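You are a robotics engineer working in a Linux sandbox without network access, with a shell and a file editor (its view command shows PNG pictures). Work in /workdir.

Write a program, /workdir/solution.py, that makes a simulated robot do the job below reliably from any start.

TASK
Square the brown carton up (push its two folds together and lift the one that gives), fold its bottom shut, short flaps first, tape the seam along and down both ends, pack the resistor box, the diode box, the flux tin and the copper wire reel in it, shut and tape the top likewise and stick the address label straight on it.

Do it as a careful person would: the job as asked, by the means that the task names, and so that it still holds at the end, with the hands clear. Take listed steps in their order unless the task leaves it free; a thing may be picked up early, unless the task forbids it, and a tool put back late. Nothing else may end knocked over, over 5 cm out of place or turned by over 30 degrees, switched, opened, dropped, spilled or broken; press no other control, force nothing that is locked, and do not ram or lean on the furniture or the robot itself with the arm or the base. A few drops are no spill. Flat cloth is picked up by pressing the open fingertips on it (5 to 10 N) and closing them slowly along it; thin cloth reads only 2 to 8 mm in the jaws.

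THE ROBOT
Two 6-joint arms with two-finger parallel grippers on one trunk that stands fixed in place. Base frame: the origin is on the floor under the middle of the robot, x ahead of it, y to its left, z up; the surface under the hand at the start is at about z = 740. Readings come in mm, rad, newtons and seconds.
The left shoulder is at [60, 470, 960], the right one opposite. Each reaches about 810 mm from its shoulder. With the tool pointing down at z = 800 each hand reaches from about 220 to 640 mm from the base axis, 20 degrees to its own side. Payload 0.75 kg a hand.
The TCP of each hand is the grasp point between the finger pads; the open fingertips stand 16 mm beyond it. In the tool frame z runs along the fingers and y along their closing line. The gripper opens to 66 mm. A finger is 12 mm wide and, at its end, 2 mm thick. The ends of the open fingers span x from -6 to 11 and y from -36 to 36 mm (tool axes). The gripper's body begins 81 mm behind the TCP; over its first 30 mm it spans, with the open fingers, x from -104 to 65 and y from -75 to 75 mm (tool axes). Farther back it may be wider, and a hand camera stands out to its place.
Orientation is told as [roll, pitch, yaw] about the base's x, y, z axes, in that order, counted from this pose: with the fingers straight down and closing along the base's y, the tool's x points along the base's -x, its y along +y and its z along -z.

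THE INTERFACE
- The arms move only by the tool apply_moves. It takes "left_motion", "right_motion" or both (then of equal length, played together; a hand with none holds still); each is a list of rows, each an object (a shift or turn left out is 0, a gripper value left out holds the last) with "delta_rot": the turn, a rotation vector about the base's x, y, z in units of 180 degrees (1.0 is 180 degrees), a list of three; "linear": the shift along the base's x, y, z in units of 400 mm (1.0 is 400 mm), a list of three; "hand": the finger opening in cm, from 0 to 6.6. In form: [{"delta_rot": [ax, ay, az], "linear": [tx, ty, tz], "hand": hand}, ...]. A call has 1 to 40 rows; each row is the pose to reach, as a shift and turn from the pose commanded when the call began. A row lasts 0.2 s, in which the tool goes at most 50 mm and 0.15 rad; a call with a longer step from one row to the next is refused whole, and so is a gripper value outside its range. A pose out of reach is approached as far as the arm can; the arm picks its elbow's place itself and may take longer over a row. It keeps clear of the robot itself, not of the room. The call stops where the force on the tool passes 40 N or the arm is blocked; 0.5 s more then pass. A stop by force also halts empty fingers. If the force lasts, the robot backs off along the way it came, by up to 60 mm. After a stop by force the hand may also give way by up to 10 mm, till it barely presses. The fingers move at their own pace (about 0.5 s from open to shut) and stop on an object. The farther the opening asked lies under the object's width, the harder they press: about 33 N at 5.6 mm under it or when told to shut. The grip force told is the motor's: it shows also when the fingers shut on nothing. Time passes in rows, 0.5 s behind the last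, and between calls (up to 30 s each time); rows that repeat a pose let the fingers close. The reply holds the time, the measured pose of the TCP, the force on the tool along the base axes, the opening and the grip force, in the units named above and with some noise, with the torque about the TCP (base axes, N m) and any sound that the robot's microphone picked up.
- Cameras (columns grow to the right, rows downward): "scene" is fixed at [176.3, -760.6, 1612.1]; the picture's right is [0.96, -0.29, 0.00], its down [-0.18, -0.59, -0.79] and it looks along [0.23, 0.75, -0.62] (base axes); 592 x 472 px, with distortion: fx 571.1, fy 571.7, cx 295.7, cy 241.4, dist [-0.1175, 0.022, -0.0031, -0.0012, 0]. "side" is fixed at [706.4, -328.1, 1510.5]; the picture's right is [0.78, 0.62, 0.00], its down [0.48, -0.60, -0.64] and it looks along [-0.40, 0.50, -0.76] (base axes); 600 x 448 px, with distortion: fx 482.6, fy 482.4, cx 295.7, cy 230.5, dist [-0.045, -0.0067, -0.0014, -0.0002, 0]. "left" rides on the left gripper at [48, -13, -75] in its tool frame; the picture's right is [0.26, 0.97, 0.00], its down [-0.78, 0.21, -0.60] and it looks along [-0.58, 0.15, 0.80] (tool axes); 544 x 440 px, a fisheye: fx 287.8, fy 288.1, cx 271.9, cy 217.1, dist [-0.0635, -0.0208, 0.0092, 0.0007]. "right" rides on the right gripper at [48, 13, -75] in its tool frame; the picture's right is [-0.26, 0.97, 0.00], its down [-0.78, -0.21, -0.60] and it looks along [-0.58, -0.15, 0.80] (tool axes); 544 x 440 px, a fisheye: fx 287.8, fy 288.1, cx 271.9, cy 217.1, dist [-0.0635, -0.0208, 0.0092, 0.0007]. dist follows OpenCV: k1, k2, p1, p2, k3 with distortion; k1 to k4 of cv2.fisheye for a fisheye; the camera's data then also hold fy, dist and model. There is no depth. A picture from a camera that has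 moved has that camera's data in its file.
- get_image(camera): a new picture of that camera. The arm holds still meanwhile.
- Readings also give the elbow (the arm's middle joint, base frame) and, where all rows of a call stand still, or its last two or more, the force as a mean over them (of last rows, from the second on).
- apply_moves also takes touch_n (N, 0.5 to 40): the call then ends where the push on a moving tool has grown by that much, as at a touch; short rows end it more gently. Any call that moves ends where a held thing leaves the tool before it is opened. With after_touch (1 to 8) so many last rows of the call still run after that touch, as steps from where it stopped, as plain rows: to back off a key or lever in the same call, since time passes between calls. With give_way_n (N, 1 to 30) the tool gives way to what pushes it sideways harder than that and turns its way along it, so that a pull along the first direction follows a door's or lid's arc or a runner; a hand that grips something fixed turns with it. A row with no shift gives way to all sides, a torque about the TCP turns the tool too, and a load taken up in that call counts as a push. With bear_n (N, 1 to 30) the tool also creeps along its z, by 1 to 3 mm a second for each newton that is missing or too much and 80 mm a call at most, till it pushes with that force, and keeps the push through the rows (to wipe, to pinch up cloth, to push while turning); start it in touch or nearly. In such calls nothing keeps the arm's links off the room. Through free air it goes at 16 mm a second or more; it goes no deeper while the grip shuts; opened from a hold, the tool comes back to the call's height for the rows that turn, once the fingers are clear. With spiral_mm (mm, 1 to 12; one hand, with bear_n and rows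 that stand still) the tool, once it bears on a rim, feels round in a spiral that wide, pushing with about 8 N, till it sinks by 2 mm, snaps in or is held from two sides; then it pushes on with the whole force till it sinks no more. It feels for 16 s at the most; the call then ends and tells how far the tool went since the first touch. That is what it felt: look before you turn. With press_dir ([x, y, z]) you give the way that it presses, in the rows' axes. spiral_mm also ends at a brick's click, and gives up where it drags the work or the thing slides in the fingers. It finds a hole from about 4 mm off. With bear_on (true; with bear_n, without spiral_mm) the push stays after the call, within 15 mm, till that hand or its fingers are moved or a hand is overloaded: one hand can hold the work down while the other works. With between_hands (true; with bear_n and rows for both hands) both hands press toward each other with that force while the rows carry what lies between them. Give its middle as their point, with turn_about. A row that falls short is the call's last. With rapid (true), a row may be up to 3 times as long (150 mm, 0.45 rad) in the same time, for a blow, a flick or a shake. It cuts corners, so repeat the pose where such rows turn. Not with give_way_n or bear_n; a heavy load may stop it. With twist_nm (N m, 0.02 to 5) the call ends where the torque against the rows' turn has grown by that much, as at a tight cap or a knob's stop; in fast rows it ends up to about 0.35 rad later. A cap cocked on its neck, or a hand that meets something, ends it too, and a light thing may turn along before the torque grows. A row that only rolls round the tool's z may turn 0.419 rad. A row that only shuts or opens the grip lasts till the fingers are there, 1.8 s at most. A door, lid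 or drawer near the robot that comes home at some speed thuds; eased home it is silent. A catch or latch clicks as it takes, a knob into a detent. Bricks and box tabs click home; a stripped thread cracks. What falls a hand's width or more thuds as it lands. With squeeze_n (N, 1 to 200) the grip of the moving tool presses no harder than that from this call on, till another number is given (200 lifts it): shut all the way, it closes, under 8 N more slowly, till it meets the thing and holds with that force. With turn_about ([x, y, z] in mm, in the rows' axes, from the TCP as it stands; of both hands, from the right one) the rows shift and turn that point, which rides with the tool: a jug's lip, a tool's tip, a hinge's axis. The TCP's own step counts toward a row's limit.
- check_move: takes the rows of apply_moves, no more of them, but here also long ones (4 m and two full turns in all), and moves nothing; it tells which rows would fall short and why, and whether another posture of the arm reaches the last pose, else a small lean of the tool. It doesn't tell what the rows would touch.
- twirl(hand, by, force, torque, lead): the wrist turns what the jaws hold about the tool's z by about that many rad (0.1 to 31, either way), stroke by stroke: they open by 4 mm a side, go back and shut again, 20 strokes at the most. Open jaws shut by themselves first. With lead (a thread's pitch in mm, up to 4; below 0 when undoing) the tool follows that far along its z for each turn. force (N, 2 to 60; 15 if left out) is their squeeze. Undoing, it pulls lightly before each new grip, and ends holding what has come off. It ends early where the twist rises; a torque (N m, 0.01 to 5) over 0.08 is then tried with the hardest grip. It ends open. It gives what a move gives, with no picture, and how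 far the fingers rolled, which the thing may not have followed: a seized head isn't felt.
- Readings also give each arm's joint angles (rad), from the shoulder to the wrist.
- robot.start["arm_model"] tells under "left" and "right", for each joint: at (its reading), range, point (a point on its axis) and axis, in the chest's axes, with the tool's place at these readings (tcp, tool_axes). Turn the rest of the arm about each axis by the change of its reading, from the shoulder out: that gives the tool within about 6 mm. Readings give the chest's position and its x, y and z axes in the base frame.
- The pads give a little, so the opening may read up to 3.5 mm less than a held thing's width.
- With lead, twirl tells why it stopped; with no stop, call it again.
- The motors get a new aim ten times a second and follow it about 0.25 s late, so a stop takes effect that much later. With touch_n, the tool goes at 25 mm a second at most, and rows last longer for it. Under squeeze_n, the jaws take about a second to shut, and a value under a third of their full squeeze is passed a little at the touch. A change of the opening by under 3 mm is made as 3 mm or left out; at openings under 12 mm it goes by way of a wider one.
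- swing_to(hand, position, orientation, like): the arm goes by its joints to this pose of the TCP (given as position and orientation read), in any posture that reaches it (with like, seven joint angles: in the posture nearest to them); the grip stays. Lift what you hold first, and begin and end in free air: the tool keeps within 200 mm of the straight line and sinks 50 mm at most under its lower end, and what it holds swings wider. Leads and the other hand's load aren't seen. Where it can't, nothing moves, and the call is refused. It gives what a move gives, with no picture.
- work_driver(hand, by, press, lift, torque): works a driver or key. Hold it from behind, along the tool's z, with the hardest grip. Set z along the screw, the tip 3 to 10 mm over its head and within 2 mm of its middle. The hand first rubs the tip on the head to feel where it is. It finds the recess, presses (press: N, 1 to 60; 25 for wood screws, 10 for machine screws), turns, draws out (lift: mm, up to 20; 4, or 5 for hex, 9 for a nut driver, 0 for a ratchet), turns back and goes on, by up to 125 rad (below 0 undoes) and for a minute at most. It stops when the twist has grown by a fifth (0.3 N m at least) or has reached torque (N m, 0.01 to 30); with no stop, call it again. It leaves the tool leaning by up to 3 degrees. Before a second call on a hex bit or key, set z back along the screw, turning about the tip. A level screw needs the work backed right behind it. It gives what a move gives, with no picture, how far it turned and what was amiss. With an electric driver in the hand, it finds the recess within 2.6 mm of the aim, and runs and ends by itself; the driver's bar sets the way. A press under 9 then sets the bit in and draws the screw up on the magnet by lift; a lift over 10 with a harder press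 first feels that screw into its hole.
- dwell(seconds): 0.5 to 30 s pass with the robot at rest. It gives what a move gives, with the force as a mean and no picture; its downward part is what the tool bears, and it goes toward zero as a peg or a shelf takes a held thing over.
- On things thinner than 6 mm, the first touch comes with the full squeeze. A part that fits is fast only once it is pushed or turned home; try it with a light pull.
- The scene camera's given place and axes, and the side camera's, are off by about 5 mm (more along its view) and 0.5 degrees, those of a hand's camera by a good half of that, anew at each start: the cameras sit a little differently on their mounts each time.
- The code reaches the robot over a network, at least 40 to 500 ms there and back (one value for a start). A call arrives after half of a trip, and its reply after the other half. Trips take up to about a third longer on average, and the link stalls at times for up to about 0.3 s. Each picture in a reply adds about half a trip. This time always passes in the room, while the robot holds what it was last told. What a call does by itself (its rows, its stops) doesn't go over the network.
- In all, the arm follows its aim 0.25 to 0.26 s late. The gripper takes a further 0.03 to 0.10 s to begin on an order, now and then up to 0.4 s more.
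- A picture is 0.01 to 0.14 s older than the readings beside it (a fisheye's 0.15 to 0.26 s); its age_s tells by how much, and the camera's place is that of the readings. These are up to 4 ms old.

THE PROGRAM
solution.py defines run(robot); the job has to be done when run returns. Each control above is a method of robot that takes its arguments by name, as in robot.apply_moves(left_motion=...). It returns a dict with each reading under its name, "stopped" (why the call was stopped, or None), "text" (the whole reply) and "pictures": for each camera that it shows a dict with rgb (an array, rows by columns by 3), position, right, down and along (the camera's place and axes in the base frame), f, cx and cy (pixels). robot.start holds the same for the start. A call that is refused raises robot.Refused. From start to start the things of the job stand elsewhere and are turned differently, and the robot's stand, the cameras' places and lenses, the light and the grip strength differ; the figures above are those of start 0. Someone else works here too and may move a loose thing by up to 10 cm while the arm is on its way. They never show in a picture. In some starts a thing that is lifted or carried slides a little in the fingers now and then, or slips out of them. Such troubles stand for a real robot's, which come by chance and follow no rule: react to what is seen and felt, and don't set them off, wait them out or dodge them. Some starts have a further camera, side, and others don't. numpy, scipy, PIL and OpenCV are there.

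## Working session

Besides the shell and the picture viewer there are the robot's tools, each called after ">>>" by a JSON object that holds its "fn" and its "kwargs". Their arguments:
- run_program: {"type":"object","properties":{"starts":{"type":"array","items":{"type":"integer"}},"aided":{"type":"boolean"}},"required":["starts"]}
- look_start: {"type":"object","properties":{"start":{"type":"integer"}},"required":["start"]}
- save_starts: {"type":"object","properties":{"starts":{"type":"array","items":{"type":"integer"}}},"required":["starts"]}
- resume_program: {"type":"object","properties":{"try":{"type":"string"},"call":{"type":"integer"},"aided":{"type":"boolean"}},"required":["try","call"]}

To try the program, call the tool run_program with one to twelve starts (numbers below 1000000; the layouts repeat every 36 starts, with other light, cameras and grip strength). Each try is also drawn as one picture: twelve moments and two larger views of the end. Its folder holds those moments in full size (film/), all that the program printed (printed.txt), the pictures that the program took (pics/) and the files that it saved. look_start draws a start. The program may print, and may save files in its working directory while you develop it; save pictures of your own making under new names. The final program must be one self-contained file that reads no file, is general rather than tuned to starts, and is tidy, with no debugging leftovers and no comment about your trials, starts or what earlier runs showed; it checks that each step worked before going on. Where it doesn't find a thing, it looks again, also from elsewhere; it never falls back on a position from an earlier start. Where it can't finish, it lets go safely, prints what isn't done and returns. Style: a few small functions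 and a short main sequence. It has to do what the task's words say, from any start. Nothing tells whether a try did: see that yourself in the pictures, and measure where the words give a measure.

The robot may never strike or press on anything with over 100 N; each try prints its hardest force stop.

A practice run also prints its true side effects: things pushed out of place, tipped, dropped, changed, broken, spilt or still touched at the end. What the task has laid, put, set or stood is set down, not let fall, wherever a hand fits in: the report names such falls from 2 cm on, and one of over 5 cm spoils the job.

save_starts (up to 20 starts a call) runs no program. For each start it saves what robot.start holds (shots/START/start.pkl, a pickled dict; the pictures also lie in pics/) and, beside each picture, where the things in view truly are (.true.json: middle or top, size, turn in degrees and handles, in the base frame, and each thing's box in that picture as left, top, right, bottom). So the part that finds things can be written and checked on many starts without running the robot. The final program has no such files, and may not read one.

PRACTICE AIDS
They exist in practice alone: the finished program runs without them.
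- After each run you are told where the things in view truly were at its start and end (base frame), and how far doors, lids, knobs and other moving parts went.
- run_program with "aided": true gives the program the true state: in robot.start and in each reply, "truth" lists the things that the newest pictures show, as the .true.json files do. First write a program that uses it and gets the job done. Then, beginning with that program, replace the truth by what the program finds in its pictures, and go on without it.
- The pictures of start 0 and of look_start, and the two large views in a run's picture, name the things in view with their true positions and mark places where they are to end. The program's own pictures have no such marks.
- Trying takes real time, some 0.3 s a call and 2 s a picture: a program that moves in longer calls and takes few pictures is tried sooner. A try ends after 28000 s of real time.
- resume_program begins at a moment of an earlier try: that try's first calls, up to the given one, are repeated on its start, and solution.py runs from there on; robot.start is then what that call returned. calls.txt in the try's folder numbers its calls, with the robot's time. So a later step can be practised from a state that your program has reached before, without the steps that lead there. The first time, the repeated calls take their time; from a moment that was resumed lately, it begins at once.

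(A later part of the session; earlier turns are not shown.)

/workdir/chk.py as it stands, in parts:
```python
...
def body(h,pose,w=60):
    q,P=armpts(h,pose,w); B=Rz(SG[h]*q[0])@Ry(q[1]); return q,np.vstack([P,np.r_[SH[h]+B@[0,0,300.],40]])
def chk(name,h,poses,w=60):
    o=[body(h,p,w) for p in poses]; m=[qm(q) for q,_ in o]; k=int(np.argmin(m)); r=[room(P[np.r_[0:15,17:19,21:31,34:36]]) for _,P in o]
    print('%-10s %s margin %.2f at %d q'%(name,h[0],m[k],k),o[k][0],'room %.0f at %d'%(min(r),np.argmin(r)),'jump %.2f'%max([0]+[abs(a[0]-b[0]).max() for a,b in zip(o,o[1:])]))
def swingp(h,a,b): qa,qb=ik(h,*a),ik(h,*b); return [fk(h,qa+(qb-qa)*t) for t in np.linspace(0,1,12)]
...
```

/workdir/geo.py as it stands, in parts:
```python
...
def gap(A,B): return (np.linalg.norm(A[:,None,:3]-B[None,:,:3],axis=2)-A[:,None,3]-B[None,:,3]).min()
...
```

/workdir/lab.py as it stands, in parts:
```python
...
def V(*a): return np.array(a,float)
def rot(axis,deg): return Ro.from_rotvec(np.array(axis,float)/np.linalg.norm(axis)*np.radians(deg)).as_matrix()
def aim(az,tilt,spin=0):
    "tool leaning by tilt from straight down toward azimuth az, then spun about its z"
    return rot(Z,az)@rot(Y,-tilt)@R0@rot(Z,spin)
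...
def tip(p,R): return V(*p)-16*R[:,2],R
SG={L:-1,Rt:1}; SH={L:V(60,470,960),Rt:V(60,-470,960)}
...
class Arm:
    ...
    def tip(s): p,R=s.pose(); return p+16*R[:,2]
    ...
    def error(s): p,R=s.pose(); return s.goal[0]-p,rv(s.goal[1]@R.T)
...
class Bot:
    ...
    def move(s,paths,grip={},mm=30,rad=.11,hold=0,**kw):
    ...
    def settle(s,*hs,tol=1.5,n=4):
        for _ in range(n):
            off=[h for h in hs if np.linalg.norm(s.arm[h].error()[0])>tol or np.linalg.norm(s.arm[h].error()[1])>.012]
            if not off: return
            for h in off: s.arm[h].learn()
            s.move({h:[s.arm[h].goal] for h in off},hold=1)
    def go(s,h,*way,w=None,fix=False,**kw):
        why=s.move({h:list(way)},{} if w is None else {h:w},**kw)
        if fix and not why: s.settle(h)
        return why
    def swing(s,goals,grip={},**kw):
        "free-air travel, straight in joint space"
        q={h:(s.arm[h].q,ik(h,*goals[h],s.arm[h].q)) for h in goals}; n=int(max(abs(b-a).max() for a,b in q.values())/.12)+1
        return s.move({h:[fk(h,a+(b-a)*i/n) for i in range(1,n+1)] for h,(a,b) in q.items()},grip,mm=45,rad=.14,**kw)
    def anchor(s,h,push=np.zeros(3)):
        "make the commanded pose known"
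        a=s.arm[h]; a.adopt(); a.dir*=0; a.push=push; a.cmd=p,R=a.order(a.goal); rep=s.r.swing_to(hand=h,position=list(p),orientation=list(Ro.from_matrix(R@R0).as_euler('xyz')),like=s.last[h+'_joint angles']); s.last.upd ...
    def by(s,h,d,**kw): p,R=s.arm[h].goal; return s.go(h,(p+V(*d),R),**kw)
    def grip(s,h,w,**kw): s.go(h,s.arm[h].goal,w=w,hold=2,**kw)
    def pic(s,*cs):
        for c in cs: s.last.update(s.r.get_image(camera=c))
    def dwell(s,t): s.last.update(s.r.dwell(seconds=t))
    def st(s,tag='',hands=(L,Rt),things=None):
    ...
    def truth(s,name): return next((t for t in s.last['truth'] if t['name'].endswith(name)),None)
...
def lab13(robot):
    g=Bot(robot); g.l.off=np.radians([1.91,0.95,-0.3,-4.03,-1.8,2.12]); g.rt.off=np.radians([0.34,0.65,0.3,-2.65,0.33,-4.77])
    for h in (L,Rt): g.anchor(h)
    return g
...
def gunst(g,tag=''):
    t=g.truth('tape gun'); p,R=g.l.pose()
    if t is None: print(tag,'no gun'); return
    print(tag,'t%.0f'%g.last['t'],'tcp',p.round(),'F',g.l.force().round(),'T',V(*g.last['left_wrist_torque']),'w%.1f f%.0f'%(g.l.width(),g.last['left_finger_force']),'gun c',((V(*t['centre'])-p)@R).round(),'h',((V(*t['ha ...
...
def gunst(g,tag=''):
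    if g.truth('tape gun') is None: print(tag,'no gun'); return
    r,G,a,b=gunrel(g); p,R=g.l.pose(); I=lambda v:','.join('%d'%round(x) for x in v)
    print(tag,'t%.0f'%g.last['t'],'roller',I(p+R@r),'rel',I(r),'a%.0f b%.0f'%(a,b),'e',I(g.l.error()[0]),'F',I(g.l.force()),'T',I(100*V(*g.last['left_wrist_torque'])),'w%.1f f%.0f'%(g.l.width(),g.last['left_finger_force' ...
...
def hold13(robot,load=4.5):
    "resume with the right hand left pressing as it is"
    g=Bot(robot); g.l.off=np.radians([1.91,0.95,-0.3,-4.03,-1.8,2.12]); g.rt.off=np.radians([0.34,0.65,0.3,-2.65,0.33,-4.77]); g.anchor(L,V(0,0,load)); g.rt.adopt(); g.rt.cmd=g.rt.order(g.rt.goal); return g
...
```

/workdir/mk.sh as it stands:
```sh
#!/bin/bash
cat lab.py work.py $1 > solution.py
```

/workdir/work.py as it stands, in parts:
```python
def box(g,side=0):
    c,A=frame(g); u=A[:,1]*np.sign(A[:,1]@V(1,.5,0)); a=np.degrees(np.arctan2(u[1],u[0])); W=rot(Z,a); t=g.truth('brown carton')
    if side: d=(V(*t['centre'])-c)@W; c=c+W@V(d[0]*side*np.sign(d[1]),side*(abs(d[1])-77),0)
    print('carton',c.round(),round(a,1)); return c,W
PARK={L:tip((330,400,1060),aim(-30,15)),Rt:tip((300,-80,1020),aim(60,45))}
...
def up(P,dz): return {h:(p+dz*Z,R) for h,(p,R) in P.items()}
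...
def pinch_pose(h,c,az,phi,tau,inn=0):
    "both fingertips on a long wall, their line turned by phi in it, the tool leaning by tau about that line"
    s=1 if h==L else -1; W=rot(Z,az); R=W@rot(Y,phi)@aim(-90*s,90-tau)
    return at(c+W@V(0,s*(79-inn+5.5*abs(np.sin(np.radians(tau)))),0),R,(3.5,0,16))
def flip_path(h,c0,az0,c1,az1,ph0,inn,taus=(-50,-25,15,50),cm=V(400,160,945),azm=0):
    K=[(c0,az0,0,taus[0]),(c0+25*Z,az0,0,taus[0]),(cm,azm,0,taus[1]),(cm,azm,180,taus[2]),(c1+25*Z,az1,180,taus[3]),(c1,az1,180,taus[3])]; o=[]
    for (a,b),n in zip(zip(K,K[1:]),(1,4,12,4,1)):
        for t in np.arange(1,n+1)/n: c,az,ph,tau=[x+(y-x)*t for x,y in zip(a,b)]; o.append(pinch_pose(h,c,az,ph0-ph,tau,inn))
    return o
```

```bash
cd /workdir; python3 - <<'E'
s=open('work.py').read(); s=s[:s.index('def flip_path')]
s+='''def flip_path(h,c0,az0,c1,az1,ph0,inn,taus=(-50,-25,25,52),cm=V(390,190,955),azm=0):
    K=[(c0,az0,0,taus[0]),(c0+25*Z,az0,0,taus[0]),(cm,azm,0,taus[1]),(cm,azm,180,taus[2]),(c1+25*Z,az1,180,taus[3]),(c1,az1,180,taus[3])]; o=[]
    for (a,b),n in zip(zip(K,K[1:]),(1,4,12,4,1)):
        for t in np.arange(1,n+1)/n: c,az,ph,tau=[x+(y-x)*t for x,y in zip(a,b)]; o.append(pinch_pose(h,c,az,ph0-ph,tau,inn))
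    return o
PH={L:195,Rt:150}
def flip(g,c,W,to=V(380,185,813),az1=31,inn=9):
    az=np.degrees(np.arctan2(W[1,0],W[0,0])); c=c-18*Z; P=lambda inn,dz=0:{h:pinch_pose(h,c+dz*Z,az,PH[h],-50,inn) for h in PH}; one=lambda P:{h:[p] for h,p in P.items()}
    g.swing(P(-35,110),{L:50,Rt:50}); g.move(one(P(-25))); g.move(one(P(-12))); g.settle(L,Rt); g.st('pre')
    g.move(one(P(0)),mm=4,hold=1); g.st('touch'); g.move(one(P(inn)),mm=4,hold=2); g.st('pinch')
    way={h:flip_path(h,c,az,to,az1,PH[h],inn) for h in PH}
    for a,b in ((0,1),(1,5),(5,9),(9,13),(13,17),(17,21),(21,22)): g.move({h:w[a:b] for h,w in way.items()},mm=12,rad=.07,hold=1); g.st('f%d'%b)
    E=lambda inn,dz=0:{h:[pinch_pose(h,to+dz*Z,az1,PH[h]-180,52,inn)] for h in PH}
    g.move(E(inn,-3),hold=1); g.move(E(-15,-3),mm=5); g.move(E(-40,150)); g.st('off')
def splay_pose(c,W,al,off=3):
    a=np.radians(al); r=56; o={}
    for h,s,R in ((L,1,aim(0,-10)),(Rt,-1,aim(np.interp(al,(0,90),(0,35)),50))):
        o[h]=tip(c+W@V(0,s*(75+r*np.sin(a)-off*np.cos(a)),51+r*np.cos(a)+off*np.sin(a)),W@R)
    return o
def splay(g,c,W,top=100):
    P=lambda *a:splay_pose(c,W,*a); one=lambda P:{h:[p] for h,p in P.items()}
    g.swing(up(P(0,28),70),{L:0,Rt:0}); g.move(one(up(P(0,28),35))); g.settle(L,Rt); g.move(one(P(0,25)))
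    for a in range(0,top+1,10):
        g.move(one(P(a)),mm=6,hold=int(a%30==0))
        if a%30==0 or a==top: g.st('s%d'%a)
    g.dwell(2); g.move({h:[P(a,8)[h] for a in (70,50)]+[up(P(40,20),70)[h]] for h in (L,Rt)},mm=10); g.st('splayed')
def putback(g,x0=370,y0=532):
    c=V(596,y0,740); d=V(x0,y0,768)-c; P=lambda e,t,dz=0:(c+rot(Y,e)@d+dz*Z,aim(0,t))
    g.go(L,(V(440,400,1190),aim(-45,25)),(V(500,500,1100),aim(-10,0)),mm=20); g.go(L,P(75,-15,50),mm=20,hold=2); g.pic('side'); gunst(g,'hang')
    g.go(L,P(68,20,40),mm=20,fix=True); g.pic('side'); gunst(g,'over'); g.l.push=V(0,0,0)
    for e,t in ((62,20),(50,20),(40,15),(30,10),(20,5),(10,0),(0,0)): g.go(L,P(e,t),mm=8,hold=1); gunst(g,str(e))
    g.grip(L,45); g.by(L,(0,-10,150)); g.pic('side'); print(g.truth('tape gun'))
'''
open('work.py','w').write(s)
E
cat > e27.py <<'E'
def run(robot):
    g=hold13(robot); g.anchor(Rt); putback(g); g.swing({L:PARK[L]}); flip(g,V(362,196,866),rot(Z,31.8)); g.swing(PARK); g.pic('side')
E
./mk.sh e27.py; cat > t3.py <<'E'
from chk import *
c,W=V(380,185,795),rot(Z,31)
for h in (L,Rt):
    chk('splay',h,[up(splay_pose(c,W,0,28),70)[h]]+[splay_pose(c,W,a)[h] for a in range(0,110,20)])
    chk('flip',h,[pinch_pose(h,V(362,196,958),32,PH[h],-50,-35)]+flip_path(h,V(362,196,848),32,V(380,185,813),31,PH[h],9)+[pinch_pose(h,V(380,185,963),31,PH[h]-180,52,-40)])
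    chk('sw',h,swingp(h,PARK[h],pinch_pose(h,V(362,196,958),32,PH[h],-50,-35))); chk('sw',h,swingp(h,PARK[h],pinch_pose(h,V(380,185,963),31,PH[h]-180,52,-40)))
print([round(gap(body(L,splay_pose(c,W,0,o)[L],0)[1],body(Rt,splay_pose(c,W,0,o)[Rt],0)[1])) for o in (28,3)])
E
python3 t3.py
```

```text
splay      l margin 0.77 at 0 q [0.6  0.15 1.63 0.16 1.43 1.12] room 128 at 6 jump 0.24
flip       l margin 0.44 at 22 q [ 0.33  0.21  2.42  1.44  0.59 -1.89] room 83 at 22 jump 0.71
sw         l margin 0.64 at 11 q [ 0.16 -0.4   2.47  0.87  0.93  1.89] room 106 at 0 jump 0.20
sw         l margin 0.76 at 11 q [ 0.19 -0.32  2.35  0.81  0.96 -1.18] room 106 at 0 jump 0.08
splay      r margin 0.08 at 4 q [ 0.97  0.7   1.35 -0.07  0.23  0.08] room 104 at 6 jump 0.80
flip       r margin 0.22 at 17 q [ 0.95  0.6   1.45  1.76  0.37 -2.49] room 70 at 22 jump 0.69
sw         r margin 0.32 at 0 q [ 1.01 -0.13  2.02  0.07  0.47 -0.09] room 211 at 11 jump 0.13
sw         r margin 0.32 at 0 q [ 1.01 -0.13  2.02  0.07  0.47 -0.09] room 220 at 11 jump 0.15
[7, 44]
```

```bash
cd /workdir; sed -i 's/aim(np.interp(al,(0,90),(0,35)),50)/aim(5,45)/' work.py; python3 t3.py | grep -v sw; ./mk.sh e27.py
```

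```text
splay      l margin 0.77 at 0 q [0.6  0.15 1.63 0.16 1.43 1.12] room 128 at 6 jump 0.24
flip       l margin 0.44 at 22 q [ 0.33  0.21  2.42  1.44  0.59 -1.89] room 83 at 22 jump 0.71
splay      r margin 0.31 at 6 q [ 1.04  0.8   1.24 -0.7   0.46  0.95] room 114 at 6 jump 0.34
flip       r margin 0.22 at 17 q [ 0.95  0.6   1.45  1.76  0.37 -2.49] room 70 at 22 jump 0.69
[5, 44]
```

>>> {"fn": "resume_program", "kwargs": {"try": "060_start13", "call": 227, "aided": true}}

```text
start 13: the program crashed; ended at 438 s after 40 calls; force stops 3, the hardest at 62 N; side effects: pc carton back bottom is still touched; picture: runs/064_start13/film.png
truly, at the start (base frame, mm): resistor box middle [296.0, 14.0, 755.0], turned 74.0 degrees; brown carton inside top [395.0, 345.0, 818.0], turned -90.0 degrees; diode box middle [450.0, 29.0, 754.0], turned 63.0 degrees; flux tin middle [406.0, -80.0, 753.0], turned -90.0 degrees; copper wire reel middle [320.0, -96.0, 756.0], turned -90.0 degrees; address label middle [545.0, -25.0, 815.0], turned -90.0 degrees; brown carton left bottom flap middle [355.0, 380.0, 748.0], turned to 0.0 degrees (shut 90.0, open 0.0); brown carton front bottom flap middle [351.0, 345.0, 742.0], turned to 0.0 degrees (shut 90.0, open 0.0); brown carton left wall middle [440.0, 380.0, 748.0], turned to 2.0 degrees (shut 90.0, open 0.0); brown carton back bottom flap middle [351.0, 195.0, 751.0], turned to 0.0 degrees (shut 90.0, open 0.0); brown carton right bottom flap middle [355.0, 160.0, 744.0], turned to -0.0 degrees (shut 90.0, open 0.0); red tape gun middle [443.0, 550.0, 769.0], turned 0.0 degrees; brown carton left top flap middle [525.0, 380.0, 748.0], turned to 0.0 degrees (shut 90.0, open 0.0); black banana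 plug middle [329.0, -191.0, 746.0], turned 90.0 degrees; brown carton front top flap middle [529.0, 345.0, 742.0], turned to 0.0 degrees (shut 90.0, open 0.0); brown carton back wall middle [440.0, 195.0, 751.0], turned to 178.0 degrees (shut 90.0, open 0.0)
truly, at the end (base frame, mm): brown carton middle [403.0, 136.0, 866.0], turned -2.0 degrees; resistor box middle [296.0, 14.0, 755.0], turned 74.0 degrees; brown carton inside top [405.0, 212.0, 911.0], turned -2.0 degrees; diode box middle [450.0, 29.0, 754.0], turned 63.0 degrees; flux tin middle [406.0, -80.0, 753.0], turned -90.0 degrees; copper wire reel middle [320.0, -96.0, 756.0], turned -90.0 degrees; address label middle [545.0, -25.0, 815.0], turned -90.0 degrees; brown carton back bottom flap middle [413.0, 251.0, 917.0], turned to 90.5 degrees (shut 90.0, open 0.0); brown carton left bottom flap middle [335.0, 213.0, 910.0], turned to 95.0 degrees (shut 90.0, open 0.0); brown carton front top flap middle [403.0, 136.0, 778.0], turned to 1.0 degrees (shut 90.0, open 0.0); brown carton front bottom flap middle [404.0, 174.0, 917.0], turned to 90.4 degrees (shut 90.0, open 0.0); brown carton back wall middle [414.0, 289.0, 866.0], turned to 92.3 degrees (shut 90.0, open 0.0); brown carton left wall middle [297.0, 216.0, 866.0], turned to 87.7 degrees (shut 90.0, open 0.0); brown carton right bottom flap middle [482.0, 211.0, 910.0], turned to 94.2 degrees (shut 90.0, open 0.0); brown carton right wall middle [520.0, 208.0, 866.0], turned to 87.7 degrees (shut 90.0, open 0.0); brown carton right top flap middle [520.0, 208.0, 782.0], turned to -0.0 degrees (shut 90.0, open 0.0)
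truly, parts that move: brown carton left bottom flap turns from 90 (shut) to 0 (open) degrees: 0 at the start, 0 to 95.1 on the way, 95 at the end; brown carton front bottom flap turns from 90 (shut) to 0 (open) degrees: 0 at the start, 0 to 90.5 on the way, 90.4 at the end; brown carton left wall turns from 90 (shut) to 0 (open) degrees: 2 at the start, 2 to 87.7 on the way, 87.7 at the end; brown carton back bottom flap turns from 90 (shut) to 0 (open) degrees: 0 at the start, 0 to 90.5 on the way, 90.5 at the end; brown carton right bottom flap turns from 90 (shut) to 0 (open) degrees: -0 at the start, -0 to 94.2 on the way, 94.2 at the end; brown carton left top flap turns from 90 (shut) to 0 (open) degrees: 0 at the start, 0 to 0 on the way, 0 at the end; brown carton front top flap turns from 90 (shut) to 0 (open) degrees: 0 at the start, 0 to 1.7 on the way, 1 at the end; brown carton back wall turns from 90 (shut) to 0 (open) degrees: 178 at the start, 92.3 to 178 on the way, 92.3 at the end
87@269,134,868 rb94 rw87@458,253,868
f5 t416 |l 389,263,951 e0,1,1 F-5,0,0 w50 |r 391,115,951 e1,1,1 F5,6,-3 w51 | [carton 395,142,866 y-1.0 t90] bb90 bt1 fb90 lb95 lw87@287,220,866 rb93 rw87@510,218,866
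f9 t421 |l 390,260,952 e3,1,1 F-3,-1,2 w50 |r 392,117,955 e1,1,0 F-4,-4,2 w51 | [carton 395,142,866 y-1.0 t90] bb90 bt1 fb90 lb95 lw87@287,220,866 rb93 rw87@510,218,866
f13 t425 |l 393,260,956 e0,0,0 F-4,1,0 w50 |r 392,118,958 e0,2,0 F0,1,-3 w51 | [carton 403,136,866 y-2.0 t90] bb90 fb90 lb95 lw87@297,217,866 rb93 rw87@520,209,866
f17 t429 |l 390,260,962 e0,1,-4 F5,0,-2 w50 |r 389,117,956 e-1,2,2 F4,5,-2 w51 | [carton 403,136,866 y-2.0 t90] bb90 fb90 lb95 lw87@297,217,866 rb93 rw87@520,209,866
TEXT stops so far: 1, the hardest at 50 N
STOP stopped in row 10 (left hand): the force on the tool passed its limit at 50 N (the readings are from after the stop); the commanded pose is now the measured one
f21 t434 |l 375,245,927 e0,1,0 F2,0,-1 w50 |r 405,117,869 e1,0,-1 F3,5,0 w51 | [carton 403,135,866 y-2.0 t90] bb90 bt-1 fb90 ft1 lb95 lw87@297,215,866 rb93 rw87@520,207,866
TEXT stops so far: 2, the hardest at 52 N
STOP stopped in row 5 (left hand): the force on the tool passed its limit at 52 N (the readings are from after the stop); the commanded pose is now the measured one
f22 t437 |l 379,237,926 e0,0,0 F2,0,0 w50 |r 407,116,846 e1,0,0 F4,4,-1 w51 | [carton 403,135,866 y-2.0 t90] bb90 fb90 ft1 lb95 lw87@297,215,866 rb93 rw87@520,207,866
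TEXT stops so far: 3, the hardest at 62 N
STOP stopped in row 4 (left hand): the force on the tool passed its limit at 62 N (the readings are from after the stop); the commanded pose is now the measured one
Traceback (most recent call last):
  File "solution.py", line 302, in run
    g=hold13(robot); g.anchor(Rt); putback(g); g.swing({L:PARK[L]}); flip(g,V(362,196,866),rot(Z,31.8)); g.swing(PARK); g.pic('side')
                                                                     ~~~~^^^^^^^^^^^^^^^^^^^^^^^^^^^^^^
  File "solution.py", line 282, in flip
    g.move(E(inn,-3),hold=1); g.move(E(-15,-3),mm=5); g.move(E(-40,150)); g.st('off')
    ~~~~~~^^^^^^^^^^^^^^^^^^
  File "solution.py", line 89, in move
    if s.stops>3: raise RuntimeError('stops')
                  ^^^^^^^^^^^^^^^^^^^^^^^^^^^
RuntimeError: stops
```

```bash
cd /workdir; head -18 runs/064_start13/printed.txt | cut -c1-220; cat runs/064_start13/calls.txt | sed -n 228,252p | cut -c1-80
```

```text
UNREACH left [ 564.55  532.   1015.55] [-0.11  0.96  0.2  -0.04  2.25 -0.13]
TEXT left hand out of reach, approached as far as the arm can: row 6 (row 6: joint 5 at its end (1 is at the shoulder); short by 13.0 mm and 0.035 rad)
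STOP left hand out of reach, approached as far as the arm can: row 6 (row 6: joint 5 at its end (1 is at the shoulder); short by 13.0 mm and 0.035 rad)
hang t371 roller 419,497,827 rel 90,-32,224 a111 b0 e 0,1,2 F 10,2,-1 T -5,-17,2 w21.8 f22
over t374 roller 536,499,764 rel 82,-31,221 a110 b0 e 1,0,1 F 8,2,-3 T -7,16,0 w21.8 f22
62 t377 roller 528,500,751 rel 92,-37,216 a113 b-1 e -5,-3,-33 F 5,2,17 T -35,15,-7 w22.0 f22
50 t379 roller 550,471,755 rel 40,-63,222 a101 b-7 e -10,-2,-39 F 1,1,23 T -130,-75,-5 w24.3 f22
40 t381 roller 611,467,772 rel -109,-70,200 a66 b-8 e -3,-2,-21 F -1,1,9 T -54,-84,-4 w20.9 f22
30 t383 roller 629,467,775 rel -188,-68,143 a46 b-7 e -2,-1,-2 F -2,0,5 T -50,-72,-10 w16.4 f22
20 t385 roller 632,472,775 rel -227,-61,95 a34 b-6 e -3,-1,-2 F -1,0,6 T -53,-97,-23 w14.2 f22
10 t387 roller 639,471,776 rel -255,-62,41 a21 b-6 e -5,-1,-3 F -2,0,6 T -50,-155,-14 w13.1 f22
0 t388 roller 644,477,771 rel -273,-50,1 a13 b-3 e -2,0,-2 F 0,-1,2 T -37,-60,-25 w10.8 f22
{'name': 'red tape gun', 'centre': [500.0, 524.0, 769.0], 'size': [307.0, 125.0, 58.0], 'yaw': -8.0, 'tilt': 0, 'foot_top_z': [740.0, 798.0], 'handles': [[405.0, 520.0, 769.0]]}
pre t408 |l 310,278,845 e0,0,1 F-2,2,1 w50 |r 415,113,847 e-1,0,-1 F7,8,-2 w51 | [carton 400,129,866 y32.0 t90] bb90 fb90 ft1 lb95 lw87@267,137,866 rb94 rw87@457,255,866
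touch t410 |l 316,270,845 e0,-1,0 F-2,2,1 w50 |r 409,122,846 e-1,2,0 F-5,-8,1 w51 | [carton 400,131,866 y32.0 t90] bb90 fb90 lb95 lw87@266,138,866 rb94 rw87@456,257,866
pinch t412 |l 319,264,842 e2,-3,4 F-9,9,1 w50 |r 416,122,843 e-12,9,3 F-2,-14,1 w51 | [carton 402,128,866 y32.0 t89] bb90 fb90 lb95 lw87@268,135,867 rb94 rw87@458,254,867
f1 t413 |l 319,263,870 e2,-2,1 F-4,6,-3 w50 |r 416,120,867 e-12,11,4 F3,-6,-3 w51 | [carton 402,127,866 y32.0 t89] bb90 fb90 lb95 lw87@269,134,868 rb94 rw87@458,253,868
f5 t416 |l 389,263,951 e0,1,1 F-5,0,0 w50 |r 391,115,951 e1,1,1 F5,6,-3 w51 | [carton 395,142,866 y-1.0 t90] bb90 bt1 fb90 lb95 lw87@287,220,866 rb93 rw87@510,218,866
228 364.3 s swing_to
229 365.2 s swing_to
230 368.3 s apply_moves
231 370.2 s apply_moves
232 371.1 s swing_to
233 371.3 s get_image
234 373.3 s apply_moves
235 374.3 s apply_moves
236 374.6 s get_image
237 376.9 s apply_moves
238 379.1 s apply_moves
239 381.0 s apply_moves
240 382.8 s apply_moves
241 384.7 s apply_moves
242 386.6 s apply_moves
243 388.5 s apply_moves
244 390.0 s apply_moves
245 391.9 s apply_moves
246 392.0 s get_image
247 394.4 s apply_moves
248 402.5 s apply_moves
249 404.2 s apply_moves
250 405.1 s apply_moves
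251 406.2 s apply_moves
252 407.2 s apply_moves
```

```bash
cd /workdir; cat > e28.py <<'E'
def run(robot):
    g=lab13(robot); c,W=V(362,196,866),rot(Z,31.8)
    az=31.8; c=c-18*Z; P=lambda inn,dz=0:{h:pinch_pose(h,c+dz*Z,az,PH[h],-50,inn) for h in PH}; one=lambda P:{h:[p] for h,p in P.items()}
    g.pic('side'); g.swing(P(-35,110),{L:50,Rt:50}); g.move(one(P(-25))); g.move(one(P(-12))); g.settle(L,Rt); g.st('pre')
    g.move(one(P(0)),mm=4,hold=1); g.st('touch'); g.move(one(P(9)),mm=4,hold=2); g.st('pinch'); g.pic('side','scene',L,Rt)
    for dz in (4,8,12,16): g.move(one(P(9,dz)),mm=2,hold=2); g.st('z%d'%dz)
    g.move(one(P(20,16)),mm=4,hold=2); g.st('pinch')
    for dz in (22,28,34): g.move(one(P(20,dz)),mm=2,hold=2); g.st('z%d'%dz)
    g.dwell(4); g.st('dw'); g.pic('side','scene',L,Rt)
E
./mk.sh e28.py
```

```text
(no output)
```

>>> {"fn": "resume_program", "kwargs": {"try": "064_start13", "call": 247, "aided": true}}

```text
start 13: the program ran to its end; ended at 430 s after 25 calls; force stops 0; side effects: pc carton is still touched; pc carton back is still touched; picture: runs/065_start13/film.png
truly, at the start (base frame, mm): resistor box middle [296.0, 14.0, 755.0], turned 74.0 degrees; brown carton inside top [395.0, 345.0, 818.0], turned -90.0 degrees; diode box middle [450.0, 29.0, 754.0], turned 63.0 degrees; flux tin middle [406.0, -80.0, 753.0], turned -90.0 degrees; copper wire reel middle [320.0, -96.0, 756.0], turned -90.0 degrees; address label middle [545.0, -25.0, 815.0], turned -90.0 degrees; brown carton left bottom flap middle [355.0, 380.0, 748.0], turned to 0.0 degrees (shut 90.0, open 0.0); brown carton front bottom flap middle [351.0, 345.0, 742.0], turned to 0.0 degrees (shut 90.0, open 0.0); brown carton left wall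 middle [440.0, 380.0, 748.0], turned to 2.0 degrees (shut 90.0, open 0.0); brown carton back bottom flap middle [351.0, 195.0, 751.0], turned to 0.0 degrees (shut 90.0, open 0.0); brown carton right bottom flap middle [355.0, 160.0, 744.0], turned to -0.0 degrees (shut 90.0, open 0.0); red tape gun middle [443.0, 550.0, 769.0], turned 0.0 degrees; brown carton left top flap middle [525.0, 380.0, 748.0], turned to 0.0 degrees (shut 90.0, open 0.0); black banana plug middle [329.0, -191.0, 746.0], turned 90.0 degrees; brown carton front top flap middle [529.0, 345.0, 742.0], turned to 0.0 degrees (shut 90.0, open 0.0); brown carton back wall middle [440.0, 195.0, 751.0], turned to 178.0 degrees (shut 90.0, open 0.0)
truly, at the end (base frame, mm): brown carton middle [406.0, 120.0, 866.0], turned 32.0 degrees; resistor box middle [296.0, 14.0, 755.0], turned 74.0 degrees; brown carton inside top [366.0, 185.0, 912.0], turned 32.0 degrees; diode box middle [450.0, 29.0, 754.0], turned 63.0 degrees; flux tin middle [406.0, -80.0, 753.0], turned -90.0 degrees; copper wire reel middle [320.0, -96.0, 756.0], turned -90.0 degrees; address label middle [545.0, -25.0, 815.0], turned -90.0 degrees; brown carton back wall middle [330.0, 253.0, 868.0], turned to 92.3 degrees (shut 90.0, open 0.0); brown carton front bottom flap middle [386.0, 152.0, 917.0], turned to 90.4 degrees (shut 90.0, open 0.0); brown carton back bottom flap middle [350.0, 220.0, 919.0], turned to 89.9 degrees (shut 90.0, open 0.0); brown carton back top flap middle [329.0, 254.0, 780.0], turned to 0.4 degrees (shut 90.0, open 0.0); brown carton right bottom flap middle [430.0, 227.0, 912.0], turned to 93.9 degrees (shut 90.0, open 0.0); brown carton front top flap middle [405.0, 121.0, 778.0], turned to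 0.7 degrees (shut 90.0, open 0.0); brown carton left bottom flap middle [306.0, 146.0, 911.0], turned to 95.0 degrees (shut 90.0, open 0.0); brown carton right wall middle [463.0, 246.0, 867.0], turned to 87.7 degrees (shut 90.0, open 0.0); brown carton left wall middle [273.0, 127.0, 867.0], turned to 87.7 degrees (shut 90.0, open 0.0)
truly, parts that move: brown carton left bottom flap turns from 90 (shut) to 0 (open) degrees: 0 at the start, 0 to 95.1 on the way, 95 at the end; brown carton front bottom flap turns from 90 (shut) to 0 (open) degrees: 0 at the start, 0 to 90.5 on the way, 90.4 at the end; brown carton left wall turns from 90 (shut) to 0 (open) degrees: 2 at the start, 2 to 87.7 on the way, 87.7 at the end; brown carton back bottom flap turns from 90 (shut) to 0 (open) degrees: 0 at the start, 0 to 90.1 on the way, 89.9 at the end; brown carton right bottom flap turns from 90 (shut) to 0 (open) degrees: -0 at the start, -0 to 94.1 on the way, 93.9 at the end; brown carton left top flap turns from 90 (shut) to 0 (open) degrees: 0 at the start, 0 to 0 on the way, 0 at the end; brown carton front top flap turns from 90 (shut) to 0 (open) degrees: 0 at the start, 0 to 1.1 on the way, 0.7 at the end; brown carton back wall turns from 90 (shut) to 0 (open) degrees: 178 at the start, 92.3 to 178 on the way, 92.3 at the end
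pre t407 |l 310,279,846 e0,0,0 F-4,1,2 w50 |r 415,113,847 e0,0,-1 F-6,-7,2 w51 | [carton 400,129,866 y32.0 t90] bb90 fb90 ft1 lb95 lw87@267,137,866 rb94 rw87@457,255,866
touch t409 |l 316,268,846 e1,1,0 F-4,3,2 w50 |r 410,123,847 e-1,1,-1 F-6,-9,3 w51 | [carton 399,132,866 y32.0 t90] bb90 fb90 lb95 lw87@266,139,866 rb94 rw87@455,258,866
pinch t410 |l 318,264,843 e3,-3,3 F-8,9,1 w50 |r 419,123,845 e-15,8,1 F-3,-14,1 w51 | [carton 402,127,866 y32.0 t89] bb90 fb90 lb95 lw87@269,134,867 rb94 rw87@458,254,867
z4 t413 |l 318,264,846 e3,-2,3 F-6,5,-3 w50 |r 418,122,847 e-14,9,3 F2,-8,-2 w51 | [carton 402,127,866 y32.0 t90] bb90 fb90 lb95 lw87@268,134,867 rb94 rw87@458,254,867
z8 t414 |l 318,263,851 e3,-2,3 F-6,7,-3 w50 |r 419,123,857 e-16,8,-3 F9,-1,-2 w51 | [carton 402,128,866 y32.0 t90] bb90 fb90 lb95 lw87@268,135,867 rb94 rw87@458,254,867
z12 t416 |l 318,263,853 e3,-2,4 F-4,6,-4 w50 |r 420,123,859 e-16,9,-1 F6,-4,-3 w51 | [carton 402,127,866 y32.0 t90] bb90 fb90 lb95 lw87@269,135,867 rb94 rw87@458,253,867
z16 t417 |l 318,264,858 e3,-3,4 F-4,7,-3 w50 |r 418,122,861 e-14,9,1 F3,-7,-4 w51 | [carton 402,128,866 y32.0 t90] bb90 fb90 lb95 lw87@268,135,867 rb94 rw87@458,254,867
pinch t419 |l 322,258,855 e4,-7,7 F-14,15,2 w50 |r 429,121,858 e-30,19,4 F1,-22,0 w51 | [carton 405,122,866 y32.0 t89] bb90 fb90 lb95 lw87@272,129,868 rb94 rw87@461,248,868
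z22 t421 |l 321,257,861 e5,-5,7 F-10,13,-4 w50 |r 430,121,865 e-31,20,3 F11,-10,-3 w51 | [carton 405,121,866 y32.0 t89] bb90 fb90 lb95 lw87@272,128,868 rb94 rw87@461,248,868
z28 t422 |l 321,257,865 e5,-5,8 F-10,14,-4 w50 |r 431,121,874 e-32,20,0 F12,-10,-2 w51 | [carton 405,122,866 y32.0 t89] bb90 fb90 lb95 lw87@272,129,867 rb94 rw87@462,248,867
z34 t424 |l 322,257,872 e5,-5,8 F-10,13,-5 w50 |r 431,120,878 e-32,20,2 F6,-16,-2 w51 | [carton 406,121,866 y32.0 t89] bb90 fb90 lb95 lw87@272,128,868 rb93 rw87@462,247,868
dw t429 |l 323,256,873 e3,-4,6 F-7,14,-4 w50 |r 432,120,881 e-34,20,-1 F11,-12,-2 w51 | [carton 406,120,866 y32.0 t89] bb89 fb90 lb95 lw87@273,127,867 rb93 rw87@463,246,867
```

```bash
cd /workdir; ls runs/065_start13/pics | tail -8; python3 - <<'E'
import cv2,glob,numpy as np
fs=sorted(glob.glob('runs/065_start13/pics/*.png'))[-4:]
ims=[cv2.imread(f) for f in fs]
a=cv2.resize(ims[0][90:330,150:450],None,fx=2.2,fy=2.2,interpolation=cv2.INTER_CUBIC); b=cv2.resize(ims[1][120:360,80:380],None,fx=2.2,fy=2.2,interpolation=cv2.INTER_CUBIC)
cv2.imwrite('v/a.png',np.vstack([np.hstack([a,b]),np.hstack([cv2.resize(i,(660,528)) for i in ims[2:]])]))
E
```

```text
320_side.json
320_side.png
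321_scene.json
321_scene.png
322_left.json
322_left.png
323_right.json
323_right.png
```

View /workdir/v/a.png

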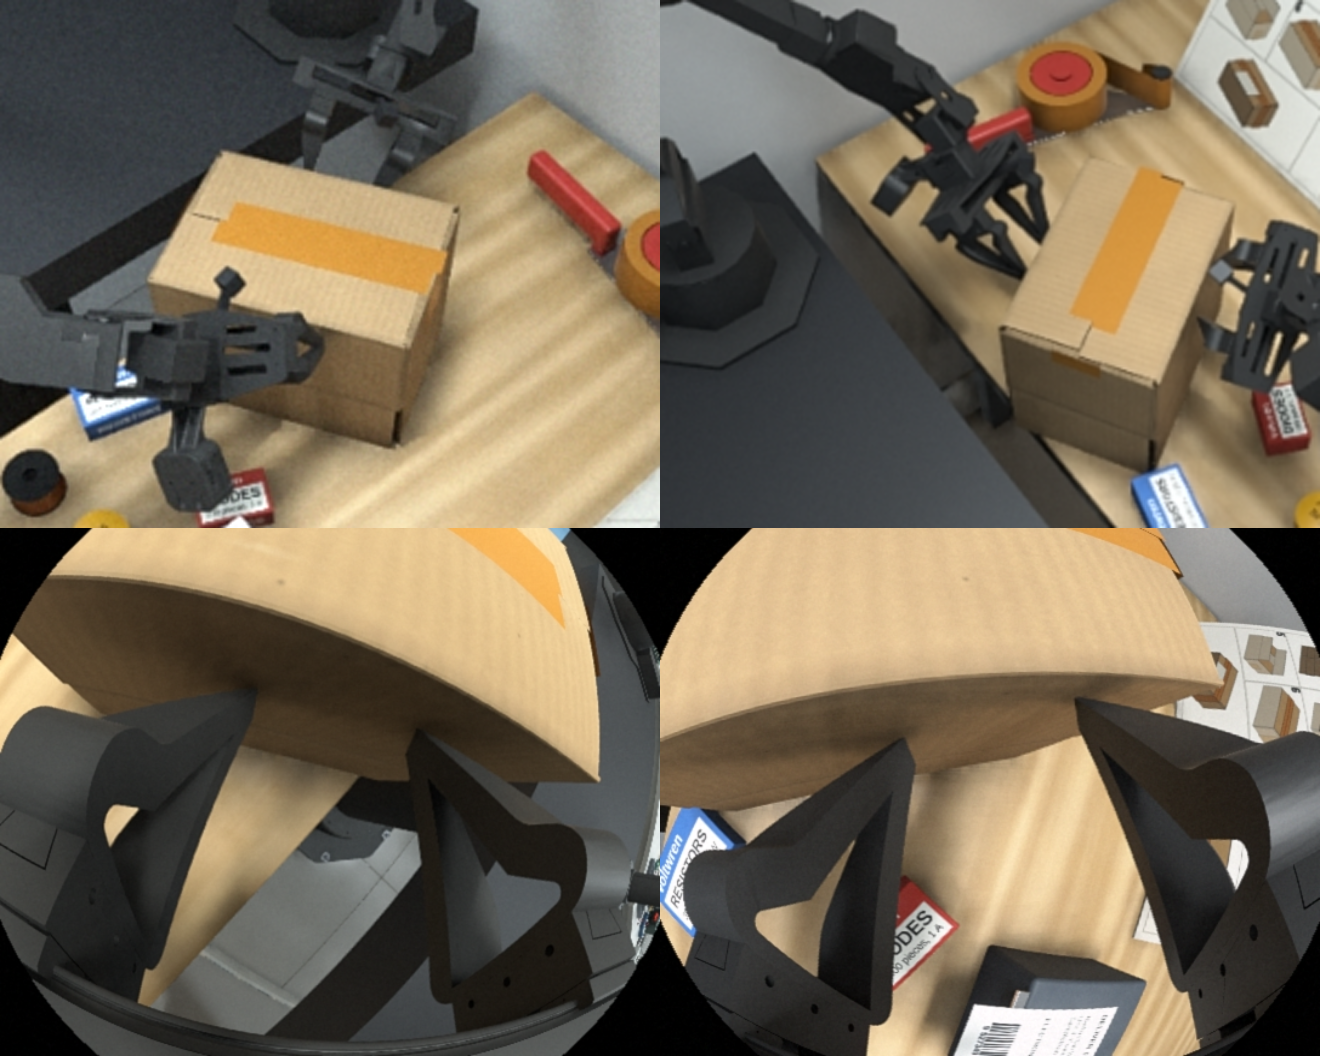

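```bash
cd /workdir; sed -n 252,262p runs/064_start13/calls.txt; cat > e28.py <<'E'
def run(robot):
    g=lab13(robot); one=lambda P:{h:[p] for h,p in P.items()}
    g.move({h:[(g.arm[h].goal[0]+V(0,-30*SG[h],30),g.arm[h].goal[1])] for h in (L,Rt)})
    for ph,tau,w in ((180,-50,50),(180,-25,50),(180,0,50),(0,25,50),(0,50,50),(0,50,0)):
        g.pic('side'); c,W=box(g); az=np.degrees(np.arctan2(W[1,0],W[0,0])); c=c+15*Z
        P=lambda inn,dz=0:{h:pinch_pose(h,c+dz*Z,az,ph,tau,inn) for h in PH}
        g.swing(P(-35,60),{L:w,Rt:w}); g.move(one(P(-12))); g.settle(L,Rt); g.move(one(P(9)),mm=4,hold=2); g.move(one(P(9,22)),mm=4,hold=2)
        print(ph,tau,w,[g.arm[h].error()[0].round() for h in PH],[(t['centre'][2],t['tilt']) for t in g.last['truth'] if t['name']=='brown carton'],[t['centre'][2] for t in g.last['truth'] if 'wall' in t['name']])
        g.move(one(P(9,0)),mm=4,hold=1); g.move(one(P(-35)),mm=8); g.move(one(P(-35,60)))
E
./mk.sh e28.py; cat > t3.py <<'E'
from chk import *
for h in (L,Rt):
  for ph,tau in ((180,-50),(180,-25),(180,0),(0,25),(0,50)): chk(str((ph,tau)),h,[pinch_pose(h,V(398,218,881+z),-1,ph,tau,i) for i,z in ((-35,60),(9,0))])
E
python3 t3.py
```

```text
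252 407.2 s apply_moves
253 408.4 s apply_moves
254 410.0 s apply_moves
255 411.7 s apply_moves
256 413.2 s apply_moves
257 416.5 s apply_moves
258 420.6 s apply_moves
259 424.8 s apply_moves
260 429.2 s apply_moves
261 431.8 s apply_moves
262 432.7 s swing_to
(180, -50) l margin 0.84 at 1 q [0.11 0.2  2.09 0.87 0.99 1.11] room 110 at 0 jump 0.21
(180, -25) l margin 0.79 at 0 q [-0.18  0.25  2.08  1.12  1.4   0.8 ] room 69 at 0 jump 0.15
(180, 0)   l margin 0.50 at 0 q [-0.22  0.5   2.09  1.36  1.69  0.53] room 10 at 1 jump 0.17
(0, 25)    l margin 0.58 at 1 q [-0.04  0.37  2.13  1.26  1.26 -2.47] room 72 at 0 jump 0.15
(0, 50)    l margin 0.84 at 1 q [ 0.12  0.19  2.09  0.87  0.99 -2.01] room 119 at 0 jump 0.21
(180, -50) r margin 0.25 at 1 q [0.96 0.97 0.73 0.48 0.9  2.35] room 148 at 1 jump 0.24
(180, -25) r margin 0.35 at 1 q [0.9  0.87 1.17 1.49 0.59 1.36] room 76 at 1 jump 0.21
(180, 0)   r margin 0.20 at 1 q [0.88 1.03 1.22 2.23 0.91 0.66] room 10 at 1 jump 0.24
(0, 25)    r margin 0.35 at 1 q [ 0.9   0.87  1.16  1.46  0.59 -1.75] room 119 at 1 jump 0.21
(0, 50)    r margin 0.23 at 1 q [ 0.96  0.99  0.66  0.46  0.93 -0.77] room 162 at 1 jump 0.26
```

```bash
cd /workdir; sed -i 's/(180,0,50),/(180,-8,50),/' e28.py; ./mk.sh e28.py
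```

```text
(no output)
```

>>> {"fn": "resume_program", "kwargs": {"try": "064_start13", "call": 257, "aided": true}}

```text
start 13: the program crashed; ended at 515 s after 65 calls; force stops 0; side effects: pc carton is still touched; pc carton back is still touched; picture: runs/066_start13/film.png
truly, at the start (base frame, mm): resistor box middle [296.0, 14.0, 755.0], turned 74.0 degrees; brown carton inside top [395.0, 345.0, 818.0], turned -90.0 degrees; diode box middle [450.0, 29.0, 754.0], turned 63.0 degrees; flux tin middle [406.0, -80.0, 753.0], turned -90.0 degrees; copper wire reel middle [320.0, -96.0, 756.0], turned -90.0 degrees; address label middle [545.0, -25.0, 815.0], turned -90.0 degrees; brown carton left bottom flap middle [355.0, 380.0, 748.0], turned to 0.0 degrees (shut 90.0, open 0.0); brown carton front bottom flap middle [351.0, 345.0, 742.0], turned to 0.0 degrees (shut 90.0, open 0.0); brown carton left wall middle [440.0, 380.0, 748.0], turned to 2.0 degrees (shut 90.0, open 0.0); brown carton back bottom flap middle [351.0, 195.0, 751.0], turned to 0.0 degrees (shut 90.0, open 0.0); brown carton right bottom flap middle [355.0, 160.0, 744.0], turned to -0.0 degrees (shut 90.0, open 0.0); red tape gun middle [443.0, 550.0, 769.0], turned 0.0 degrees; brown carton left top flap middle [525.0, 380.0, 748.0], turned to 0.0 degrees (shut 90.0, open 0.0); black banana plug middle [329.0, -191.0, 746.0], turned 90.0 degrees; brown carton front top flap middle [529.0, 345.0, 742.0], turned to 0.0 degrees (shut 90.0, open 0.0); brown carton back wall middle [440.0, 195.0, 751.0], turned to 178.0 degrees (shut 90.0, open 0.0)
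truly, at the end (base frame, mm): brown carton middle [409.0, 151.0, 866.0], turned 6.0 degrees; resistor box middle [296.0, 14.0, 755.0], turned 74.0 degrees; brown carton inside top [401.0, 228.0, 911.0], turned 6.0 degrees; diode box middle [450.0, 29.0, 754.0], turned 63.0 degrees; flux tin middle [406.0, -80.0, 753.0], turned -90.0 degrees; copper wire reel middle [320.0, -96.0, 756.0], turned -90.0 degrees; address label middle [545.0, -25.0, 815.0], turned -90.0 degrees; brown carton back wall middle [399.0, 305.0, 866.0], turned to 92.3 degrees (shut 90.0, open 0.0); brown carton front bottom flap middle [405.0, 189.0, 917.0], turned to 90.3 degrees (shut 90.0, open 0.0); brown carton back bottom flap middle [403.0, 267.0, 917.0], turned to 89.7 degrees (shut 90.0, open 0.0); brown carton right bottom flap middle [477.0, 237.0, 911.0], turned to 93.6 degrees (shut 90.0, open 0.0); brown carton left bottom flap middle [331.0, 219.0, 910.0], turned to 94.5 degrees (shut 90.0, open 0.0); brown carton back top flap middle [399.0, 305.0, 778.0], turned to 0.3 degrees (shut 90.0, open 0.0); brown carton front top flap middle [409.0, 151.0, 778.0], turned to 0.1 degrees (shut 90.0, open 0.0); brown carton right wall middle [515.0, 240.0, 866.0], turned to 87.7 degrees (shut 90.0, open 0.0); brown carton left wall middle [293.0, 216.0, 866.0], turned to 87.7 degrees (shut 90.0, open 0.0)
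truly, parts that move: brown carton left bottom flap turns from 90 (shut) to 0 (open) degrees: 0 at the start, 0 to 95.1 on the way, 94.5 at the end; brown carton front bottom flap turns from 90 (shut) to 0 (open) degrees: 0 at the start, 0 to 90.5 on the way, 90.3 at the end; brown carton left wall turns from 90 (shut) to 0 (open) degrees: 2 at the start, 2 to 87.7 on the way, 87.7 at the end; brown carton back bottom flap turns from 90 (shut) to 0 (open) degrees: 0 at the start, 0 to 90.1 on the way, 89.7 at the end; brown carton right bottom flap turns from 90 (shut) to 0 (open) degrees: -0 at the start, -0 to 94.1 on the way, 93.6 at the end; brown carton left top flap turns from 90 (shut) to 0 (open) degrees: 0 at the start, 0 to 0 on the way, 0 at the end; brown carton front top flap turns from 90 (shut) to 0 (open) degrees: 0 at the start, -0.1 to 7.6 on the way, 0.1 at the end; brown carton back wall turns from 90 (shut) to 0 (open) degrees: 178 at the start, 92.3 to 178 on the way, 92.3 at the end
ray([ -2., -10.,   3.]), array([-15.,  11.,   1.])] [(866.0, 90)] [867.0, 867.0, 867.0]
carton [399. 221. 866.] 1.0
180 -8 50 [array([ -5., -10.,  -1.]), array([-11.,  11.,  12.])] [(877.0, 85)] [889.0, 882.0, 883.0]
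carton [404. 224. 866.] 2.6
0 25 50 [array([ -2., -10.,   2.]), array([-16.,  10.,  -3.])] [(866.0, 90)] [866.0, 866.0, 866.0]
carton [403. 224. 866.] 3.3
UNREACH right [407.74 142.82 895.51] [ 0.94  1.23  0.2   0.46  1.18 -0.75]
UNREACH right [407.74 142.82 899.17] [ 0.94  1.22  0.2   0.46  1.19 -0.75]
UNREACH right [407.74 142.82 902.84] [ 0.94  1.22  0.2   0.46  1.19 -0.74]
TEXT right hand out of reach, approached as far as the arm can: row 2 (row 2: the arm is stretched; short by 8.0 mm and 0.0 rad)
STOP right hand out of reach, approached as far as the arm can: row 2 (row 2: the arm is stretched; short by 8.0 mm and 0.0 rad)
0 50 50 [array([-0., -2., -0.]), array([ 1.,  1., -1.])] [(866.0, 90)] [866.0, 866.0, 866.0]
carton [404. 227. 866.] 3.6
TEXT right hand out of reach, approached as far as the arm can: row 6 (row 6: joint 2 at its end (1 is at the shoulder); short by 5.0 mm and 0.0 rad)
STOP right hand out of reach, approached as far as the arm can: row 6 (row 6: joint 2 at its end (1 is at the shoulder); short by 5.0 mm and 0.0 rad)
TEXT right hand out of reach, approached as far as the arm can: row 2 (row 2: the arm is stretched; short by 11.0 mm and 0.017 rad)
STOP right hand out of reach, approached as far as the arm can: row 2 (row 2: the arm is stretched; short by 11.0 mm and 0.017 rad)
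0 50 0 [array([-0., -1., -0.]), array([ 0.,  0., -3.])] [(866.0, 90)] [866.0, 866.0, 866.0]
TEXT right hand out of reach, approached as far as the arm can: row 4 (row 4: joint 2 at its end (1 is at the shoulder); short by 5.0 mm and 0.017 rad)
STOP right hand out of reach, approached as far as the arm can: row 4 (row 4: joint 2 at its end (1 is at the shoulder); short by 5.0 mm and 0.017 rad)
Traceback (most recent call last):
  File "solution.py", line 309, in run
    g.move(one(P(9,0)),mm=4,hold=1); g.move(one(P(-35)),mm=8); g.move(one(P(-35,60)))
    ~~~~~~^^^^^^^^^^^^^^^^^^^^^^^^^
  File "solution.py", line 89, in move
    if s.stops>3: raise RuntimeError('stops')
                  ^^^^^^^^^^^^^^^^^^^^^^^^^^^
RuntimeError: stops
```

```bash
cd /workdir; head -8 runs/066_start13/printed.txt | cut -c1-200
```

```text
carton [398. 219. 866.] -0.5
180 -50 50 [array([ -2., -12.,   4.]), array([-15.,   9.,  -6.])] [(867.0, 90)] [866.0, 867.0, 867.0]
carton [399. 220. 866.] -0.0
180 -25 50 [array([ -2., -10.,   3.]), array([-15.,  11.,   1.])] [(866.0, 90)] [867.0, 867.0, 867.0]
carton [399. 221. 866.] 1.0
180 -8 50 [array([ -5., -10.,  -1.]), array([-11.,  11.,  12.])] [(877.0, 85)] [889.0, 882.0, 883.0]
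carton [404. 224. 866.] 2.6
0 25 50 [array([ -2., -10.,   2.]), array([-16.,  10.,  -3.])] [(866.0, 90)] [866.0, 866.0, 866.0]
```

```bash
cd /workdir; cat > e28.py <<'E'
def run(robot):
    g=lab13(robot); one=lambda P:{h:[p] for h,p in P.items()}; g.stops=-9
    g.move({h:[(g.arm[h].goal[0]+V(0,-30*SG[h],30),g.arm[h].goal[1])] for h in (L,Rt)})
    for ph,tau,w,kw in ((180,-13,50,0),(180,-18,50,0),(90,0,40,0),(90,15,40,0),(0,8,50,0),(0,13,50,0),(0,18,50,0),(0,18,0,0),(0,30,50,1)):
        g.pic('side'); c,W=box(g); az=0; c=c+15*Z
        P=lambda inn,dz=0:{h:pinch_pose(h,c+dz*Z,az,ph,tau,inn) for h in PH}
        g.swing(P(-35,40),{L:w,Rt:w}); g.move(one(P(-12))); g.settle(L,Rt); g.l.push=V(0,-7,0); g.rt.push=V(0,7,0); g.move(one(P(3)),mm=4,hold=2)
        g.move(one(P(3,22)),mm=4,hold=2,**(dict(between_hands=True,bear_n=8) if kw else {}))
        print(ph,tau,w,[g.arm[h].error()[0].round().tolist() for h in PH],[(t['centre'][2],t['tilt']) for t in g.last['truth'] if t['name']=='brown carton'],[t['centre'][2] for t in g.last['truth'] if 'back wall' in t['name']])
        g.move(one(P(3,0)),mm=4,hold=1); g.l.push=g.rt.push=V(0,0,0); g.move(one(P(-35)),mm=8); g.move(one(P(-35,40)))
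E
sed -i "s/    print('carton',c.round(),round(a,1)); return c,W/    return c,W/" work.py; ./mk.sh e28.py
```

```text
(no output)
```

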